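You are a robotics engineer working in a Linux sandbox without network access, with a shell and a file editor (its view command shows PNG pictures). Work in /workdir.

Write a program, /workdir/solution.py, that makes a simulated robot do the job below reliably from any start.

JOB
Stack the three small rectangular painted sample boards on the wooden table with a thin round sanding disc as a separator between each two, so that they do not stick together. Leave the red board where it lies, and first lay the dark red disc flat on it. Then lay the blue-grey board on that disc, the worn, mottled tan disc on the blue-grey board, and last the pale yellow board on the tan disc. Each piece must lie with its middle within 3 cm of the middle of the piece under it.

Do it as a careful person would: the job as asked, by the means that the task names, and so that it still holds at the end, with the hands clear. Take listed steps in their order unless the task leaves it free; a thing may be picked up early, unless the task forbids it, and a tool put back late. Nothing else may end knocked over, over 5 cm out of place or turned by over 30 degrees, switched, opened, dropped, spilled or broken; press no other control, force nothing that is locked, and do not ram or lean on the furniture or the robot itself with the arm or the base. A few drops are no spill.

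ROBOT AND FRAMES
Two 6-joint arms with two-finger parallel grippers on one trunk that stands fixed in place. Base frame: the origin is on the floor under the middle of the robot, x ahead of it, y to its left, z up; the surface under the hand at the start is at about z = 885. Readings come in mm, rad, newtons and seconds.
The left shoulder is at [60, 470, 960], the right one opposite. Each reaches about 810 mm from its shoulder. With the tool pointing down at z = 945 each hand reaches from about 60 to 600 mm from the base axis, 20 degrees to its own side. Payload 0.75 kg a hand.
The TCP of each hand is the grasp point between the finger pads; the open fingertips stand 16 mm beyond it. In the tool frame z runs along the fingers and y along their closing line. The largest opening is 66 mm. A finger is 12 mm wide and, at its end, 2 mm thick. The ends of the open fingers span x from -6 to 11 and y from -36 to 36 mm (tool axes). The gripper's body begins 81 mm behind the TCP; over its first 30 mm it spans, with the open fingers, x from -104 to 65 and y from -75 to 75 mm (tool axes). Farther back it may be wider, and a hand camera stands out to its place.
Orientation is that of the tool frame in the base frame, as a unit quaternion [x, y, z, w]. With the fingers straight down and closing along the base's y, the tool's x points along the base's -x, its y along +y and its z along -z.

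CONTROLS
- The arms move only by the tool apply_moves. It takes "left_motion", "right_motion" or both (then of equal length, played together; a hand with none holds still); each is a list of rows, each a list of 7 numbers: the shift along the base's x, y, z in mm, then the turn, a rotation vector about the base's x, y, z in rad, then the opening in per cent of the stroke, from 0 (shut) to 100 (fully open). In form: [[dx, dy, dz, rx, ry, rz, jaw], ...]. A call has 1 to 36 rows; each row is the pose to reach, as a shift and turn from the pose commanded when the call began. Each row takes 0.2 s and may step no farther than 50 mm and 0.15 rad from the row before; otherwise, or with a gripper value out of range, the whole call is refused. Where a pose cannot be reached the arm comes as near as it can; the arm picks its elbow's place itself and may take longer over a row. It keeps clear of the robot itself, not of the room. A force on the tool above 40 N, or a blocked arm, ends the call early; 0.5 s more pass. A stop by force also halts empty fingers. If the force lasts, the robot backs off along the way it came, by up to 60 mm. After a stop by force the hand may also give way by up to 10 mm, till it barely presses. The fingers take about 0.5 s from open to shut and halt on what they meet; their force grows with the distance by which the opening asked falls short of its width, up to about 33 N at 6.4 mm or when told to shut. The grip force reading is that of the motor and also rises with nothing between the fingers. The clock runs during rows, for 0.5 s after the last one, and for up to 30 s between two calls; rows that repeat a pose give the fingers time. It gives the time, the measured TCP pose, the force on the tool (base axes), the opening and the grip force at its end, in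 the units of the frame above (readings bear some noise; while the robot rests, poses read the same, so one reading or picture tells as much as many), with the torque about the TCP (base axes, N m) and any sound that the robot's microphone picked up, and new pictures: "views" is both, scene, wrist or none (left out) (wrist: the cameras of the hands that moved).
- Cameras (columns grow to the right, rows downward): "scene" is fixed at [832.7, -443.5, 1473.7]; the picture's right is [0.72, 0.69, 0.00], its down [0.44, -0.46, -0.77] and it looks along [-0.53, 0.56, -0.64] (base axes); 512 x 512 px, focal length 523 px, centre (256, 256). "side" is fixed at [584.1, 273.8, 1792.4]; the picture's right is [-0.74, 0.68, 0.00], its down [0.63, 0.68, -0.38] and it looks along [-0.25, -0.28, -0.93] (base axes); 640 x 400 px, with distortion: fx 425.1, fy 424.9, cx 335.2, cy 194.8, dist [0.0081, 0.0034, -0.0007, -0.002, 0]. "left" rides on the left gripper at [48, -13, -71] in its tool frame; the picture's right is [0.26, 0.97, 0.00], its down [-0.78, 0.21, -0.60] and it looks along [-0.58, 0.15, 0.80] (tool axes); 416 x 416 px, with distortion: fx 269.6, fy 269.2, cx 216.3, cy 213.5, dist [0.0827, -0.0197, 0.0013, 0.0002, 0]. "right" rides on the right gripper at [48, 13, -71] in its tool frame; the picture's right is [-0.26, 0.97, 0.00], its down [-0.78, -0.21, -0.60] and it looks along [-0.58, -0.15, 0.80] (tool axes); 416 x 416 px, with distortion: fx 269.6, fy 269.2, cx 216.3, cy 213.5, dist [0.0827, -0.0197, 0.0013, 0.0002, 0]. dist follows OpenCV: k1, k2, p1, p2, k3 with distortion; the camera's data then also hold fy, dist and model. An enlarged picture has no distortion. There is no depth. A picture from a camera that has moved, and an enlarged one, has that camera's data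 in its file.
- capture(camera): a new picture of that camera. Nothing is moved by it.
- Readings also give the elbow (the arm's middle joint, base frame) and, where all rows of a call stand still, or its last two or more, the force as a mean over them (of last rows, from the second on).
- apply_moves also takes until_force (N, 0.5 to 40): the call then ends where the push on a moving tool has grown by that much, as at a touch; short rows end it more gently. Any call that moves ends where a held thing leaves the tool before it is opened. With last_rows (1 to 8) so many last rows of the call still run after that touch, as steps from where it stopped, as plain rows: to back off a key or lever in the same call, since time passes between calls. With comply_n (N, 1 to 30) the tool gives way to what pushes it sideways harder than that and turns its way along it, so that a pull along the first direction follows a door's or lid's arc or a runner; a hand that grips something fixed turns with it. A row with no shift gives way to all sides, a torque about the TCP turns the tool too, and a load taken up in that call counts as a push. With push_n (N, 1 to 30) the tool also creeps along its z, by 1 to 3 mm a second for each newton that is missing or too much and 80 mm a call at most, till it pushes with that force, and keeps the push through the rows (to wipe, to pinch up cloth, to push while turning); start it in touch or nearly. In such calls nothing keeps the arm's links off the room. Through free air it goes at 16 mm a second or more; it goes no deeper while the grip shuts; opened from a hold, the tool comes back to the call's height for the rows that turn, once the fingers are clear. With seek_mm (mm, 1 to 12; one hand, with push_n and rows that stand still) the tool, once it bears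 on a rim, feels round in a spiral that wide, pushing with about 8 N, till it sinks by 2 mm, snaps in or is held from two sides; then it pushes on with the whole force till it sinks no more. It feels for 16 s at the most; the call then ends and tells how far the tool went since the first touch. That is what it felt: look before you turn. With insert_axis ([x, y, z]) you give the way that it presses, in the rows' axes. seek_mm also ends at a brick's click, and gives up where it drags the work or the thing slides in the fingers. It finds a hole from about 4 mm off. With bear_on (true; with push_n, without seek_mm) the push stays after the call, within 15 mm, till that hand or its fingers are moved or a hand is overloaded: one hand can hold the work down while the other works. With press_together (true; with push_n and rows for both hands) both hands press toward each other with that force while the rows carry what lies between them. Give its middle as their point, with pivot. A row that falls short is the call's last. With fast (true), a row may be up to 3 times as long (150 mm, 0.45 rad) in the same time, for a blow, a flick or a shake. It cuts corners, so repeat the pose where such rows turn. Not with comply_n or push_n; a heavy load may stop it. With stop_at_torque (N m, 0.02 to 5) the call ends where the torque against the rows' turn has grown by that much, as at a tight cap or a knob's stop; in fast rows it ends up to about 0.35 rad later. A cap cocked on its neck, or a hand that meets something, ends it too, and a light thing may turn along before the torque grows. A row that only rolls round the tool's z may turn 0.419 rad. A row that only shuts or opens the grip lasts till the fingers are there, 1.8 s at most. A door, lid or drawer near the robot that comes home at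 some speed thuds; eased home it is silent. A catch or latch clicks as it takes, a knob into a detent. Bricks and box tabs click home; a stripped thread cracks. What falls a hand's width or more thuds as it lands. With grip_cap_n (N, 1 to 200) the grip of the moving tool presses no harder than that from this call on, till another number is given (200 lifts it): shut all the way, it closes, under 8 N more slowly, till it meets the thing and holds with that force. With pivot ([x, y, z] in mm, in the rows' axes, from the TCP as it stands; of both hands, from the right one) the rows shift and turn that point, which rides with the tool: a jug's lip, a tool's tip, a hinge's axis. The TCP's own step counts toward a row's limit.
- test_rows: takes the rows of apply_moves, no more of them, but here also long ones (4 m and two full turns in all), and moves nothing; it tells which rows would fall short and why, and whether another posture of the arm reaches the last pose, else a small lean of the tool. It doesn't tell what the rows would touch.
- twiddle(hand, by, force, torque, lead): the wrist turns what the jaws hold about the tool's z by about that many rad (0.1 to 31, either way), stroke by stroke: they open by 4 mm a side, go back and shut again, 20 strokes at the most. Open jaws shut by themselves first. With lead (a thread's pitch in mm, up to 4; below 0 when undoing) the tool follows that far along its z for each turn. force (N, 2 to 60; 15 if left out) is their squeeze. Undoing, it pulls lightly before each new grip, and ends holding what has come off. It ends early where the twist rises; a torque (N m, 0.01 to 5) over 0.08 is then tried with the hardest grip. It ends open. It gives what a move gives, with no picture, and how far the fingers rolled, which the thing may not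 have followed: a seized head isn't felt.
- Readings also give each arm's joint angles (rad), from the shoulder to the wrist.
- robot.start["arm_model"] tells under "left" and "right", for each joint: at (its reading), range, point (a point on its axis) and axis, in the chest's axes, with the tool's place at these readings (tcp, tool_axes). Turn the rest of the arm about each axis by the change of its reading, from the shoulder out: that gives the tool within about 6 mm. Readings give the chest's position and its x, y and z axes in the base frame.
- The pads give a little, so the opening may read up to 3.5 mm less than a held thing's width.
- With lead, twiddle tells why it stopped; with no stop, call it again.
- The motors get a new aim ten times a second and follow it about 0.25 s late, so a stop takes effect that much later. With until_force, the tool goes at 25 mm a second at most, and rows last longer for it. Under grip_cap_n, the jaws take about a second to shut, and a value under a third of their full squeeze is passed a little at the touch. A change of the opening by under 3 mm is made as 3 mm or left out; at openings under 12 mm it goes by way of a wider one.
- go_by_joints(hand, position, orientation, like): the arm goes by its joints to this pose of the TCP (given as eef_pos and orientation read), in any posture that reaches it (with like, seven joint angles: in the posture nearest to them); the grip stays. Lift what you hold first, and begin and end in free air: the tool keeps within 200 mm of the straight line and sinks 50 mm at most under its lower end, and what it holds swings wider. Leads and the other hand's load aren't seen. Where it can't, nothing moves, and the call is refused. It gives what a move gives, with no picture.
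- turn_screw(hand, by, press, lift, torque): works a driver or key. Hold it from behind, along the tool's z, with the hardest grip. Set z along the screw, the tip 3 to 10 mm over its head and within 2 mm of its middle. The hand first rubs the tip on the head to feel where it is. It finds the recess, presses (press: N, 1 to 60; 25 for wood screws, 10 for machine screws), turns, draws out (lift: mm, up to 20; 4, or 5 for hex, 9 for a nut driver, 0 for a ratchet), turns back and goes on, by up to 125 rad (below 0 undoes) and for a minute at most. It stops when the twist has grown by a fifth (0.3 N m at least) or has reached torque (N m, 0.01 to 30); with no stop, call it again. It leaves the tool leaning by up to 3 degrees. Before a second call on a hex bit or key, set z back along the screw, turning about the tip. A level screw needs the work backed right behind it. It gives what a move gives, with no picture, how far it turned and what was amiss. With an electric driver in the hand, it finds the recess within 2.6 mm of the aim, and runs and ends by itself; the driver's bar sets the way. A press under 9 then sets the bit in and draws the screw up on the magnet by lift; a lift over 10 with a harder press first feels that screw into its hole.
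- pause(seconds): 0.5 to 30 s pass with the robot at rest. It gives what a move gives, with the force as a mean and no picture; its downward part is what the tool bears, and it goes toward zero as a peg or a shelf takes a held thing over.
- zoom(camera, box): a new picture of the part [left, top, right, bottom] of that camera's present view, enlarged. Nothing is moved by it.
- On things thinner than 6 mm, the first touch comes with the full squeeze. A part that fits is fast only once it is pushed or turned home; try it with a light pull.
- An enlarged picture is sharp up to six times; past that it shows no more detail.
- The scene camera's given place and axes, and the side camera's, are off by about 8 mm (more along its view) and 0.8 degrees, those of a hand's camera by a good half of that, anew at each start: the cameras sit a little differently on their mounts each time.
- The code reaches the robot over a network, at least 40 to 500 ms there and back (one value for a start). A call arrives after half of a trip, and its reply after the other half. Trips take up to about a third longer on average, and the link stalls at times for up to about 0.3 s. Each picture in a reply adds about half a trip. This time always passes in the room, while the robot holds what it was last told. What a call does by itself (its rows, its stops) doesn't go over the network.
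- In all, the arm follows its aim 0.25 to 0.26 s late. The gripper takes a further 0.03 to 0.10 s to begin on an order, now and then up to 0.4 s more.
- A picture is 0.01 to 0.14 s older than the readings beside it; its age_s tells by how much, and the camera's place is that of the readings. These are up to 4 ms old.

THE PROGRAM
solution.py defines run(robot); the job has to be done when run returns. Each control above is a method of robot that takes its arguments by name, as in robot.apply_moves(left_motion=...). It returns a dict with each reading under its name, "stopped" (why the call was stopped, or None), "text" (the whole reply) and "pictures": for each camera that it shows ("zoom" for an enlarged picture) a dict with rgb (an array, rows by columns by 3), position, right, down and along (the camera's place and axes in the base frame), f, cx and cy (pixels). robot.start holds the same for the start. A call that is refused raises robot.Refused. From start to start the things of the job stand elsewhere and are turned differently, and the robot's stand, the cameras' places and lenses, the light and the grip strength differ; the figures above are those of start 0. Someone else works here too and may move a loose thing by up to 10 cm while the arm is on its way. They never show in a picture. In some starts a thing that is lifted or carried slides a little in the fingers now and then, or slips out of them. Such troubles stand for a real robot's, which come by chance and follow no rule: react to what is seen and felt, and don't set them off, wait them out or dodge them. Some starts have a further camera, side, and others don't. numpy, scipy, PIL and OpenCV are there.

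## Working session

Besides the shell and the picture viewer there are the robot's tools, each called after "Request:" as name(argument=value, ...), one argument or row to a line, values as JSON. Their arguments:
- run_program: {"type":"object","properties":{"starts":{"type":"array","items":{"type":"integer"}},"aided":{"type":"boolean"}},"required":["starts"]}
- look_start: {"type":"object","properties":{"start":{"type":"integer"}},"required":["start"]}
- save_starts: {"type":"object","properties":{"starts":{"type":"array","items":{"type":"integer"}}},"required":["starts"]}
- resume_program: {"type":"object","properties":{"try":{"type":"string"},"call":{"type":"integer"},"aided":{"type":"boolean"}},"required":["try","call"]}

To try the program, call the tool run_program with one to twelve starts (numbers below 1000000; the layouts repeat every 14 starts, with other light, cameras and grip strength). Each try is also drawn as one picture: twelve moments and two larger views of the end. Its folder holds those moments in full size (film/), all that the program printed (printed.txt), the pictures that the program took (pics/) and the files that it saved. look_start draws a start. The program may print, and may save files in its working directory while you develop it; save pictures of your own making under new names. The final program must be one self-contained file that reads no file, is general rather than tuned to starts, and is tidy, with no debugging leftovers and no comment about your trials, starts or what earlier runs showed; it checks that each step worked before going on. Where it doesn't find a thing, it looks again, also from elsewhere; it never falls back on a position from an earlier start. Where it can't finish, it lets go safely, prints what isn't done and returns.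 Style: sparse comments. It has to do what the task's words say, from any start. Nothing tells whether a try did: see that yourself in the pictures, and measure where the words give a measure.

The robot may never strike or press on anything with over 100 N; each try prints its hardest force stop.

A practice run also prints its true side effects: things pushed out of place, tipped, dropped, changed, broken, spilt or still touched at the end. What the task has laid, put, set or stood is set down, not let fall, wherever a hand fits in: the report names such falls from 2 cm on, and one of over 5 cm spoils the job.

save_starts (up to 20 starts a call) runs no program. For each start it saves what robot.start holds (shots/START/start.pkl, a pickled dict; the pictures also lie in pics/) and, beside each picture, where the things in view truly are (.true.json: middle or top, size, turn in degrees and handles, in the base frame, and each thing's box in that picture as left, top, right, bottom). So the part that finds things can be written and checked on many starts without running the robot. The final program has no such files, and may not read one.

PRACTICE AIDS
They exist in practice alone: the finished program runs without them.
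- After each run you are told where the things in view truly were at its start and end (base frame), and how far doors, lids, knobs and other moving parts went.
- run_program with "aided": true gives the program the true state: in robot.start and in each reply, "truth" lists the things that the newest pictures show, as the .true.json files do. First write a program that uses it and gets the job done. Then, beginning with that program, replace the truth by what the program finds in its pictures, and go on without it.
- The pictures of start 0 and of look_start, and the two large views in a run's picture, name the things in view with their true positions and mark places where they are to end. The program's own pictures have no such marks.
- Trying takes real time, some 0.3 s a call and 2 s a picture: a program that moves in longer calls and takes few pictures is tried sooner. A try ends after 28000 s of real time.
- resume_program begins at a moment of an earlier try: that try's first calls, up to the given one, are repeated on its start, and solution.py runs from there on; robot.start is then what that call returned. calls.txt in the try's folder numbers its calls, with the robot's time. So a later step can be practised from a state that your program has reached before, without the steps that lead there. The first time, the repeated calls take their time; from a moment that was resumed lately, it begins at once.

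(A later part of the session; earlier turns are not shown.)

```bash
cd /workdir && wc -l src/*.py && cat dev/build.sh
```

```text
  294 src/a_vision.py
  297 src/b_arm.py
  663 src/c_job.py
 1254 total
#!/bin/bash
cd /workdir
cat src/a_vision.py src/b_arm.py src/c_job.py dev/dbg.py > solution.py
python3 -c "import runpy; runpy.run_path('solution.py')"
```

```bash
cd /workdir && cat src/a_vision.py
```

```text
"""Stacks three sample boards with a sanding disc between each two.

Every piece is wider than the jaws. It is slid part way over the table's front
edge, taken by its faces, carried low and lowered on to the stack on one finger.
"""
from collections import namedtuple

import cv2
import numpy as np
from scipy.spatial.transform import Rotation as Rot

TABLE = 885.0
UP = np.array([0.0, 0.0, 1.0])

# tone: log(R/G), log(B/G) and log brightness, less those of the wood
Piece = namedtuple("Piece", "name round length width thick tone weight")
RED_BOARD = Piece("red board", False, 125, 85, 6, (0.40, 0.22, -0.33), (1.0, 0.6, 0.3))
RED_DISC = Piece("dark red disc", True, 128, 128, 2, (0.37, 0.23, -0.45), (1.0, 0.6, 0.3))
BLUE_BOARD = Piece("blue-grey board", False, 125, 85, 6, (-0.35, 0.62, -0.28), (0.7, 0.6, 0.35))
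TAN_DISC = Piece("tan disc", True, 128, 128, 2, (0.02, 0.23, -0.06), (0.8, 1.3, 0.5))
YELLOW_BOARD = Piece("pale yellow board", False, 125, 85, 6, (-0.14, 0.05, 0.11), (1.8, 0.5, 0.5))
ORDER = (RED_BOARD, RED_DISC, BLUE_BOARD, TAN_DISC, YELLOW_BOARD)
WHITE = np.array([-0.27, 0.47, 0.45])

# p: middle of the top face; R: x along the length, z out of the face
Pose = namedtuple("Pose", "p R")


def unit(v):
    v = np.asarray(v, float)
    return v / np.maximum(np.linalg.norm(v, axis=-1, keepdims=True), 1e-9)


def flat(angle):
    return np.array([np.cos(angle), np.sin(angle), 0.0])


def gap(a, b):
    return float(np.hypot(a[0] - b[0], a[1] - b[1]))


def sample(image, uv):
    shape = uv.shape[:-1]
    grid = np.clip(uv - 0.5, -9, 9999).reshape(shape[0], -1, 2).astype(np.float32)
    out = cv2.remap(image, grid, None, cv2.INTER_LINEAR, borderMode=cv2.BORDER_REPLICATE)
    return out.reshape(shape + image.shape[2:])


class View:
    """A picture with its camera."""

    def __init__(self, picture):
        self.pos = np.array(picture["position"], float)
        self.axes = Rot.from_matrix([picture[k] for k in ("right", "down", "along")]).as_matrix()
        self.focal = np.array([picture["f"], picture.get("fy") or picture["f"]], float)
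        self.centre = np.array([picture["cx"], picture["cy"]], float)
        self.dist = picture.get("dist")
        self.rgb = cv2.GaussianBlur(np.asarray(picture["rgb"], np.float32), (0, 0), 0.8)
        self.size = np.array(self.rgb.shape[1::-1])
        log = np.log(cv2.GaussianBlur(self.rgb, (0, 0), 0.7) + 6)
        self.tone = np.dstack([log[..., 0] - log[..., 1], log[..., 2] - log[..., 1], log.mean(-1)])
        self.wood = None

    def project(self, points):
        local = (np.asarray(points, float) - self.pos) @ self.axes.T
        xy = local[..., :2] / np.maximum(local[..., 2:], 1.0)
        if self.dist is not None:
            k1, k2, p1, p2, k3 = self.dist
            x, y = xy[..., 0], xy[..., 1]
            r = np.minimum(x * x + y * y, 2.0)
            gain = 1 + r * (k1 + r * (k2 + r * k3))
            xy = np.stack([x * gain + 2 * p1 * x * y + p2 * (r + 2 * x * x),
                           y * gain + p1 * (r + 2 * y * y) + 2 * p2 * x * y], -1)
        return self.centre + self.focal * xy

    def shows(self, uv, margin=2):
        return np.all((uv > margin) & (uv < self.size - margin), axis=-1)

    def find_wood(self):
        """Takes the table's colour from where it shines least. False if it is not in the picture."""
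        x, y = np.meshgrid(np.arange(320, 760, 6.0), np.arange(-340, 420, 6.0))
        uv = self.project(np.dstack([x, y, np.full_like(x, TABLE)]))
        tone = sample(self.tone, uv)[self.shows(uv)]
        warm = tone[(tone[:, 1] < -0.25) & (tone[:, 0] < 0.6) & (tone[:, 2] > 3.9)]
        if len(warm) < 200:
            self.wood = np.median(self.tone, axis=(0, 1))
            return False
        sheen = warm @ [0.9, 1, 0]
        self.wood = np.median(warm[sheen <= np.percentile(sheen, 30)], axis=0)
        return True

    def unlike(self, piece, tone=None):
        """Per pixel, 0 for the piece's colour up to 1 for any other. Paint may shine toward white."""
        off = (self.tone - (self.wood + piece.tone if tone is None else tone)) * piece.weight
        if tone is None and not piece.round:
            sheen = 0.25 * (WHITE - piece.tone) * piece.weight
            off -= np.clip(off @ sheen / (sheen @ sheen), 0, 1)[..., None] * sheen
        far = np.sum(off ** 2, axis=-1)
        return (far / (far + 0.17 ** 2)).astype(np.float32)

    def not_table(self):
        grey = np.clip((self.tone[..., 1] - self.wood[1] - 0.10) / 0.2, 0, 1)
        dark = np.clip((self.wood[2] - self.tone[..., 2] - 0.35) / 0.5, 0, 1)
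        return np.maximum(grey, dark).astype(np.float32)


def polyline(corners, step):
    """Points along the corners, and the way that the line runs at each."""
    points, ways = [], []
    for a, b in zip(corners[:-1], corners[1:]):
        n = max(2, int(np.linalg.norm(b - a) / step))
        points.append(a + np.outer((np.arange(n) + 0.5) / n, b - a))
        ways.append(np.tile(unit(b - a), (n, 1)))
    return np.vstack(points), np.vstack(ways)


def outline(piece, pose):
    """Points on the rim of the top face, the tangents there and the outward normals."""
    if piece.round:
        a = np.linspace(0, 2 * np.pi, 96, endpoint=False)
        points = np.column_stack([np.cos(a), np.sin(a), 0 * a]) * piece.length / 2
        ways = np.cross(UP, unit(points))
    else:
        signs = np.array([[1, 1, 0], [-1, 1, 0], [-1, -1, 0], [1, -1, 0], [1, 1, 0]])
        points, ways = polyline(signs * [piece.length / 2, piece.width / 2, 0], 4.3)
    return pose.p + pose.R.apply(points), pose.R.apply(ways), pose.R.apply(np.cross(ways, UP))


def shifted(x, pivot, points):
    return pivot + x[:3] + Rot.from_rotvec(x[3:]).apply(points - pivot)


def find_edges(view, uv, normal, unlike, reach):
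    """Offsets along the normals to the nearest strong edge, and their strengths."""
    t = np.arange(-reach - 2, reach + 2.01, 0.5)
    line = uv[:, None] + t[None, :, None] * normal[:, None]
    if reach > 3:
        profile = sample(unlike, line)
        slope = profile[:, 8:] - profile[:, :-8]
    else:
        profile = sample(view.rgb, line)
        slope = np.linalg.norm(profile[:, 6:-2] - profile[:, 2:-6], axis=-1) / 40
    t = t[4:-4]
    best = np.argmax(slope * np.exp(-0.5 * (t / reach) ** 2), axis=1)
    rows = np.arange(len(uv))
    k = np.clip(best, 1, len(t) - 2)
    a, b, c = slope[rows, k - 1], slope[rows, k], slope[rows, k + 1]
    offset = t[k] + 0.25 * np.clip((c - a) / np.maximum(2 * b - a - c, 1e-6), -2, 2)
    seen = view.shows(uv + offset[:, None] * normal) & view.shows(uv)
    return offset, np.clip(b / 0.3, 0, 1) * seen


def fit(view, contours, pivot, spread, reaches, start=None):
    """Moves the contours, as one body, on to their edges in the picture.

    A contour is (points, tangents, normals, unlike). spread is the expected size of the
    shift (mm) and the turn about pivot (rad). Gives that move and each contour's support.
    """
    spread = np.maximum(np.asarray(spread, float), 1e-6)
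    x = np.zeros(6) if start is None else np.array(start, float)
    points, ways, outs = (np.vstack([c[i] for c in contours]) for i in range(3))
    ends = np.cumsum([0] + [len(c[0]) for c in contours])
    parts = [slice(a, b) for a, b in zip(ends[:-1], ends[1:])]

    def place(x):
        uv, ahead, beside = (view.project(shifted(x, pivot, points + d)) for d in (0, ways, outs))
        normal = unit((ahead - uv)[:, ::-1] * [1, -1])
        return uv, normal * np.sign(np.sum(normal * (beside - uv), axis=1))[:, None]

    for reach in reaches:
        uv, normal = place(x)
        found = [find_edges(view, uv[s], normal[s], c[3], reach) for s, c in zip(parts, contours)]
        offset, strength = (np.concatenate(v) for v in zip(*found))
        steps = np.diag([0.1] * 3 + [0.001] * 3)
        slope = np.column_stack([np.sum((view.project(shifted(x + d, pivot, points)) - uv) * normal, axis=1)
                                 / d.sum() for d in steps]) * spread
        noise, change = 0.8 + 0.3 * reach, np.zeros(6)
        for tolerance in (1.0, 0.6, 0.35, 0.25, 0.25):
            w = strength / (1 + ((offset - slope @ change) / (tolerance * reach)) ** 2) ** 2 / noise ** 2
            change = np.linalg.solve(slope.T @ (slope * w[:, None]) + np.eye(6),
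                                     slope.T @ (w * offset) - x / spread)
        x = x + change * spread

    uv, normal = place(x)
    support = []
    for s, c in zip(parts, contours):
        offset, strength = find_edges(view, uv[s], normal[s], c[3], 3)
        rise = sample(c[3], uv[s] + 3 * normal[s]) - sample(c[3], uv[s] - 3 * normal[s])
        found = np.sum((np.abs(offset) < 1.5) & (strength > 0.4) & (rise > 0.06))
        support.append(float(found / max(view.shows(uv[s]).sum(), 0.6 * len(offset), 1)))
    return x, support


def moved(pose, x, pivot):
    return Pose(shifted(x, pivot, pose.p), Rot.from_rotvec(x[3:]) * pose.R)


def on_face(view, image, piece, pose):
    """The values of an image at points spread over a piece's face."""
    points = outline(piece, pose)[0]
    uv = view.project(np.vstack([pose.p + k * (points - pose.p) for k in (0.3, 0.5, 0.7)]))
    return sample(image, uv)[view.shows(uv)]


def face_tone(view, piece, pose):
    tone = on_face(view, view.tone, piece, pose)
    return np.median(tone, axis=0) if len(tone) else view.wood + piece.tone


def settle(view, piece, pose, spread, reach):
    """Refines a piece's pose; gives it with the share of its rim that was seen."""
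    contour = outline(piece, pose) + (view.unlike(piece),)
    x, _ = fit(view, [contour], pose.p, spread, (reach, reach, max(4, reach / 2)))
    contour = contour[:3] + (view.unlike(piece, face_tone(view, piece, moved(pose, x, pose.p))),)
    x, support = fit(view, [contour], pose.p, spread, (max(4, reach / 3), 4, 2.5, 2), x)
    return moved(pose, x, pose.p), support[0]


def candidates(view, piece, z, near=None, radius=None):
    """The likeliest places of a piece that lies flat with its top at z."""
    cell = 2.5
    low, high = np.array([150.0, -540.0]), np.array([880.0, 640.0])
    if near is not None:
        low, high = near[:2] - radius - 85, near[:2] + radius + 85
    x, y = np.meshgrid(*(np.arange(a, b, cell) for a, b in zip(low, high)), indexing="ij")
    uv = view.project(np.dstack([x, y, np.full_like(x, z)]))
    seen = view.shows(uv).astype(np.float32)
    unlike = cv2.GaussianBlur(sample(view.unlike(piece), uv), (0, 0), 1.0)
    grad = np.stack(np.gradient(unlike)) * seen
    grad = (grad / np.sqrt((grad ** 2).sum(0) + 0.04 ** 2)).astype(np.float32)
    # Near a known place, what the dark hand hides counts neither for nor against the piece.
    lit = seen * (sample(view.tone, uv)[..., 2] > view.wood[2] - (9 if near is None else 0.95))
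    best, yaws = np.full(x.shape, -9.0), np.zeros(x.shape)
    for yaw in [0.0] if piece.round else np.radians(np.arange(0, 180, 6)):
        points, _, outs = outline(piece, Pose(np.zeros(3), Rot.from_rotvec(yaw * UP)))
        kernels = np.zeros((4, 65, 65), np.float32)
        for scale, k, value in ((1, 0, outs[:, 0]), (1, 1, outs[:, 1]), (0.8, 2, 0.5), (0.4, 2, 0.5), (0.9, 3, 1)):
            i, j = np.round(points[:, :2].T * scale / cell).astype(int) + 32
            np.add.at(kernels[k], (i, j), value / len(points))
        rim_x, rim_y, face, shown = (cv2.filter2D(image, -1, kernel, borderType=cv2.BORDER_REPLICATE)
                                     for image, kernel in zip((*grad, unlike * lit, lit), kernels))
        score = (rim_x + rim_y - 0.5 * face) / np.maximum(0.15 + 0.85 * shown, 0.5)
        yaws[score > best] = yaw
        best = np.maximum(best, score)
    if near is not None:
        best[np.hypot(x - near[0], y - near[1]) > radius] = -9
    for _ in range(3):
        k = np.unravel_index(np.argmax(best), best.shape)
        if best[k] < 0.05:
            return
        yield Pose(np.array([x[k], y[k], z]), Rot.from_rotvec(yaws[k] * UP)), best[k]
        best[np.hypot(x - x[k], y - y[k]) < 30] = -9


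def find_table_edge(view, middle, across, along, cell):
    """The front edge as x = a + b * y, or None: the innermost line that runs right across a patch."""
    x, y = np.meshgrid(np.arange(-across, across, cell), np.linspace(-along, along, 110))
    uv = view.project(middle + np.dstack([x, y, 0 * x]))
    rgb, seen = sample(view.rgb, uv), view.shows(uv)
    step = np.linalg.norm(rgb[:, 8:] - rgb[:, :-8], axis=-1) / np.exp(view.wood[2])
    step[~(seen[:, 8:] & seen[:, :-8])] = np.nan
    at, y = x[0, 4:-4], y[:, 0]

    def strength(b):
        rows = np.sort([np.interp(at + b * v, at, row) for v, row in zip(y, step)], axis=0)
        count = np.isfinite(rows).sum(axis=0)
        return np.where(count > 30, rows[(0.25 * count).astype(int), np.arange(len(at))], 0)

    b = max(np.arange(-0.1, 0.101, 0.004), key=lambda b: np.sum(strength(b) ** 3))
    s = strength(b)
    peaks = [k for k in range(5, len(at) - 5) if s[k] > 0.05 and s[k] == s[k - 5:k + 6].max()]
    return (middle[0] + at[peaks[-1]] - b * middle[1], b) if peaks else None


def on_edge(edge, y):
    return np.array([edge[0] + edge[1] * y, y, TABLE])


def edge_line(edge, y0, y1):
    points, ways = polyline([on_edge(edge, y0), on_edge(edge, y1)], 6.0)
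    return points, ways, np.cross(UP, ways)


def finger_outline(opening):
    """The outline of both fingertips as a hand's camera sees them, in tool axes."""
    parts = []
    for side in (-1, 1):
        y = opening / 2
        for ends, out in (([[14.3, y + 9.6, -8], [8.5, y + 2, 16]], (1, 0, 0)),
                          ([[8.5, y, 16], [-1.3, y, 16]], (0, -side, 0)),
                          ([[-1.3, y, 16], [-7.8, y + 1.2, -8]], (0, -side, 0))):
            points, ways = polyline(np.array(ends) * [1, side, 1], 1.2)
            parts.append((points, ways, np.tile(out, (len(points), 1))))
    return tuple(np.vstack(v) for v in zip(*parts))
```

```bash
cd /workdir && cat src/b_arm.py
```

```text
JOINTS = [0, 1, 3, 4, 5, 6]
STROKE = 66.0
TIP = 16.0
FINGERTIP = np.array([3.6, 0, TIP])
PRESS_FORCE = 7.0
STIFFNESS = 1.5
SAG = 0.049
PRESS_TILT, GRIP_TILT = np.radians([65, 28])


class Trouble(Exception):
    """A step did not work."""


def grip_frame(side, tilt, heading):
    """Fingers along heading and tilted down by tilt, one above the other."""
    along = flat(heading) * np.cos(tilt) - UP * np.sin(tilt)
    closing = side * (flat(heading) * np.sin(tilt) + UP * np.cos(tilt))
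    return Rot.from_matrix(np.column_stack([np.cross(closing, along), closing, along]))


class Hand:
    """One arm. Its poses are readings plus the error that its camera last showed."""

    def __init__(self, robot, name):
        self.robot, self.name = robot, name
        self.side = 1 if name == "left" else -1
        start = robot.start
        model = start["arm_model"][name]
        origin, chest = np.array(start["chest position"]), np.array(start["chest axes"])
        self.at = np.array(model["at"])[JOINTS]
        self.limits = np.array(model["range"])[JOINTS]
        self.joint_points = origin + np.array(model["point"])[JOINTS] @ chest
        self.joint_axes = unit(np.array(model["axis"])[JOINTS] @ chest)
        self.tool = Pose(origin + np.array(model["tcp"]) @ chest,
                         Rot.from_matrix((np.array(model["tool_axes"]) @ chest).T))
        self.lead = np.zeros(6)
        self.jaw = 100.0
        self.empty = None
        self.grip = None
        self.way_out = []
        self.forget_error()
        self.read(start)
        self.aim, self.sink = self.p, 0.0
        camera = View(start["pictures"][name])
        self.wood = None
        self.mount = (self.R.inv().apply(camera.pos - self.p), camera.axes @ self.R.as_matrix())
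        self.mount_known = False

    def forget_error(self):
        self.error = Pose(np.zeros(3), Rot.identity())

    def read(self, reply):
        self.reading = Pose(np.array(reply[self.name + "_eef_pos"], float),
                            Rot.from_quat(reply[self.name + "_orientation"]))
        self.q = np.array(reply[self.name + "_joint angles"], float)[JOINTS]
        self.width = reply[self.name + "_width"]
        self.squeeze = reply[self.name + "_finger_force"]
        self.force = np.array(reply[self.name + "_wrist_force"], float)

    @property
    def p(self):
        return self.reading.p + self.error.p

    @property
    def R(self):
        return self.error.R * self.reading.R

    @property
    def held(self):
        return Pose(self.p + self.R.apply(self.grip.p), self.R * self.grip.R)

    def lower_finger(self, depth, jaw):
        """The point on the lower finger's face, depth behind its tip, in tool axes."""
        return np.array([3.6, -self.side * (jaw / 200 * STROKE + 0.05 * depth), TIP - depth])

    def on_lower_finger(self, point, depth, tilt, heading, jaw):
        """The waypoint that puts that point of the lower finger at a given point."""
        R = grip_frame(self.side, tilt, heading)
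        return point - R.apply(self.lower_finger(depth, jaw)), R, jaw

    def forward(self, q):
        turn, shift, axes, points = np.eye(3), np.zeros(3), [], []
        for axis, point, angle in zip(self.joint_axes, self.joint_points, q - self.at):
            axes.append(turn @ axis)
            points.append(turn @ point + shift)
            step = cv2.Rodrigues(axes[-1] * angle)[0]
            turn, shift = step @ turn, step @ (shift - points[-1]) + points[-1]
        p = turn @ self.tool.p + shift
        jacobian = np.vstack([np.cross(axes, p - np.array(points)).T, 200 * np.array(axes).T])
        return Pose(p, Rot.from_matrix(turn) * self.tool.R), jacobian

    def inverse(self, goal, q):
        for _ in range(40):
            pose, jacobian = self.forward(q)
            miss = np.r_[goal.p - pose.p, 200 * (goal.R * pose.R.inv()).as_rotvec()]
            if np.linalg.norm(miss) < 0.1:
                break
            step = np.linalg.solve(jacobian.T @ jacobian + 25 * np.eye(6), jacobian.T @ miss)
            q = q + step / max(1, np.abs(step).max() / 0.3)
        return q, np.linalg.norm(miss)

    def reaches(self, p, R, elbow=0.6):
        """Whether the pose lies well clear of joint limits, a straight elbow and a straight wrist."""
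        q, miss = self.inverse(Pose(p, R), np.array([1.1, 0.3, 1.7, -0.7, 1.2, 0.0]))
        inside = np.all((q > self.limits[:, 0] + 0.12) & (q < self.limits[:, 1] - 0.12))
        return miss < 1 and inside and q[2] > elbow and q[4] > 0.35

    def rows(self, way, step, turn):
        """Rows through the waypoints (p, R, jaw). The aim makes up for friction and sag."""
        here = Pose(self.p, self.R)
        model = self.forward(self.q)[0]
        origin = self.forward(self.q + self.lead)[0]
        p0, R0, q, lead, last = here.p, here.R, self.q, self.lead, np.zeros(7)
        to_reading = self.error.R.inv()
        for p1, R1, jaw in way:
            spin = (R1 * R0.inv()).as_rotvec()
            n = int(max(1, np.ceil(np.linalg.norm(p1 - p0) / step), np.ceil(np.linalg.norm(spin) / turn)))
            for share in np.arange(1, n + 1) / n:
                p, R = p0 + share * (p1 - p0), Rot.from_rotvec(share * spin) * R0
                goal = Pose(model.p + p - here.p, to_reading * R * self.reading.R.inv() * model.R)
                q_next, miss = self.inverse(goal, q)
                if miss > 5:
                    raise Trouble(f"the {self.name} hand cannot reach {np.round(p)}")
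                radius = gap(goal.p, self.joint_points[0])
                lag = np.array([3.5, 6 + 0.027 * radius, 7, 4, 3, 4]) / 1000
                lead = np.clip(lead + 6 * (q_next - q), -lag, lag)
                aim = self.forward(q_next + lead)[0]
                droop = SAG * (radius - gap(model.p, self.joint_points[0]))
                row = np.r_[aim.p - origin.p + droop * UP, (aim.R * origin.R.inv()).as_rotvec(), jaw]
                change = np.r_[(row - last)[:6], 0]
                # A stretched arm that moves fast reads its own friction as a collision.
                haste = abs(q_next[2] - q[2]) / np.clip(0.12 * q_next[2] - 0.06, 0.03, 0.2)
                extra = int(max(np.linalg.norm(change[:3]) / 42, np.linalg.norm(change[3:]) / 0.13, haste))
                for k in range(extra, -1, -1):
                    yield row - change * k / (extra + 1), lead
                q, last = q_next, row
            p0, R0 = p1, R1

    def play(self, rows):
        motion = [[float(v) for v in row] for row in rows]
        try:
            reply = self.robot.apply_moves(**{self.name + "_motion": motion}, views="none")
        except self.robot.Refused as refusal:
            raise Trouble(f"a move was refused: {refusal}") from refusal
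        self.read(reply)
        self.jaw = motion[-1][6]
        if reply["stopped"]:
            self.lead = np.zeros(6)
            raise Trouble(f"the {self.name} hand was stopped: {reply['stopped']}")

    def follow(self, way, step=20.0, turn=0.08):
        plan = list(self.rows(way, step, turn))
        base = np.zeros(7)
        for first in range(0, len(plan), 36):
            part = plan[first:first + 36]
            back = Rot.from_rotvec(base[3:6]).inv()
            self.lead = part[-1][1]
            self.play([[*(row[:3] - base[:3]), *(Rot.from_rotvec(row[3:6]) * back).as_rotvec(), row[6]]
                       for row, _ in part])
            base = part[-1][0]

    def go(self, p, R=None, jaw=None, step=20.0, within=None):
        R, jaw = self.R if R is None else R, self.jaw if jaw is None else jaw
        self.follow([(p, R, jaw)], step)
        for _ in range(3 if within else 0):
            if np.linalg.norm(p - self.p) < within and (R * self.R.inv()).magnitude() < 0.025:
                break
            self.follow([(p, R, jaw)], 8.0)

    def park(self):
        self.forget_error()
        self.follow([(np.array([*self.p[:2], max(self.p[2], 975)]), self.R, self.jaw),
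                     (np.array([215.0, 250.0 * self.side, 1040.0]), grip_frame(self.side, PRESS_TILT, 0), 100)])

    def withdraw(self):
        """Backs out from whatever the fingers are at, and parks."""
        way, self.way_out, self.grip = self.way_out, [], None
        if way:
            self.follow(way, 8.0)
        self.park()

    def set_jaw(self, *openings):
        self.play([[0, 0, 0, 0, 0, 0, jaw] for jaw in openings])

    def shut_empty(self):
        self.set_jaw(0, 0)
        self.empty = (self.width, self.squeeze)

    def holds(self):
        return self.width > self.empty[0] + 0.35 or self.squeeze > 1.2 * self.empty[1]

    def press_frame(self, points, elbow, across=None):
        """A frame in which the fingertips reach all these points, or None. It may have to head across a push."""
        options = np.radians([(65, 0), (58, -15), (52, -20), (75, 15)]) * [1, self.side]
        if across is not None:
            options[:, 1] = (np.arctan2(across[1], across[0]) + self.side * np.pi / 3) % np.pi - np.pi / 2
            options[:, 1] -= self.side * np.pi / 3
        for tilt, heading in options:
            R = grip_frame(self.side, tilt, heading)
            if all(self.reaches(point - R.apply(FINGERTIP), R, elbow) for point in points):
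                return R
        return None

    def press(self, z):
        """Lowers the fingertips, expected to touch with the TCP at z, till they stop following."""
        self.follow([(np.array([*self.p[:2], z + 9]), self.R, 0)], 5.0)
        # The arm is stiffer near its shoulder.
        step = 4 * min(1.0, gap(self.p, self.joint_points[0]) / 380) ** 2
        short = 0.0
        while self.p[2] > z - 16:
            before = self.p[2]
            self.follow([(self.p - step * UP, self.R, 0)], 4.0)
            sunk = before - self.p[2]
            log("press", self.p[2] - z, self.force)
            short = short + step - sunk if sunk < 0.75 * step else 0.0
            if short > 1.1 * step and sunk < 0.4 * step:
                self.aim, self.sink = self.p - short * UP, 3 * step
                return
        raise Trouble("the fingertips found nothing to press on")

    def steer(self, aims, step):
        """Moves the aim, which in contact lies off the hand's pose, through these points."""
        self.follow([(self.p + aim - self.aim, self.R, self.jaw) for aim in aims], step)
        self.aim = aims[-1]

    def drag(self, goal):
        """Draws the pressing fingertips level to a point, keeping their push about steady."""
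        stages = int(np.ceil((gap(goal, self.p) - 3) / 55))
        for left in range(stages, 0, -1):
            way = (goal - self.p) * [1, 1, 0] / left
            self.steer([self.p + way + 3 * unit(way) - self.sink * UP], 12.0 if np.linalg.norm(way) > 30 else 6.0)
            log("drag", self.p, "strain", self.aim - self.p, self.force)
            self.sink = np.clip(self.sink + np.clip(0.7 * (PRESS_FORCE - self.force[2]) / STIFFNESS, -5, 5), 5, 24)

    def skim(self, goal):
        """Raises the pressing fingertips just clear, moves them level to a point and comes away."""
        start = self.p + 2.5 * UP
        self.steer([start], 4.0)
        self.go(start, step=4, within=1.5)
        log("skim from", self.p - start)
        end = np.array([*goal[:2], start[2]])
        self.follow([(end, self.R, 0)], 5.0)
        log("skim to", self.p - end, self.force)
        back = end + 12 * unit(start - end) + 3 * UP
        self.follow([(back, self.R, 0), (back + 50 * UP, self.R, 0)], 10.0)

    def let_up(self):
        self.steer([self.p - 0.5 * self.sink * UP, self.p + 12 * UP, self.p + 50 * UP], 14.0)

    def view(self, picture=None):
        """The hand camera's picture, placed by the hand's pose."""
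        if picture is None:
            picture = self.robot.capture(camera=self.name)["pictures"][self.name]
        view = View(picture)
        view.wood = self.wood
        if view.wood is None and view.find_wood():
            self.wood = view.wood
        if not self.mount_known and self.width > 60:
            view.pos, view.axes = self.mount
            light = np.clip((view.tone[..., 2] - view.wood[2] + 1.2) / 0.6, 0, 1).astype(np.float32)
            x, support = fit(view, [finger_outline(self.width) + (light,)], view.pos,
                             (4, 4, 4, 0.005, 0.005, 0.005), (35, 25, 12, 6, 3, 2))
            if support[0] > 0.8:
                self.mount = (view.pos - x[:3], view.axes @ Rot.from_rotvec(x[3:]).as_matrix())
                self.mount_known = True
        view.pos = self.p + self.R.apply(self.mount[0])
        view.axes = self.mount[1] @ self.R.as_matrix().T
        return view

    def look_out(self):
        """A view of the table from high above, and where the hand was."""
        self.go(np.array([340.0, 290 * self.side, 1130]), grip_frame(self.side, PRESS_TILT, 0), 100)
        view, place = self.view(), self.p
        self.park()
        return view, place

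    def correct(self, x):
        """Takes in a fit by which the world seemed moved by x about the TCP."""
        back = Rot.from_rotvec(x[3:]).inv()
        self.error = Pose(self.error.p - back.apply(x[:3]), back * self.error.R)


def fit_widely(view, things, others, pivot, spread):
    """Fits pieces and other contours, as one body, from several first guesses."""
    contours = [outline(piece, pose) + (view.unlike(piece),) for piece, pose in things] + others
    shares = np.array([1.0] * len(things) + [0.35] * len(others))
    tries = []
    for start in [np.zeros(3)] + [k * 1.2 * spread[0] * axis for axis in view.axes[:2] for k in (-1, 1)]:
        x, _ = fit(view, contours, pivot, spread, (40, 28, 16, 8), np.r_[start, 0, 0, 0])
        tuned = [outline(piece, pose) + (view.unlike(piece, face_tone(view, piece, moved(pose, x, pivot))),)
                 for piece, pose in things]
        x, support = fit(view, tuned + others, pivot, spread, (12, 7, 4, 2.5, 2), x)
        tries.append((shares @ support - 0.01 * np.sum((x / spread) ** 2), x, support))
    return max(tries, key=lambda t: t[0])[1:]
```

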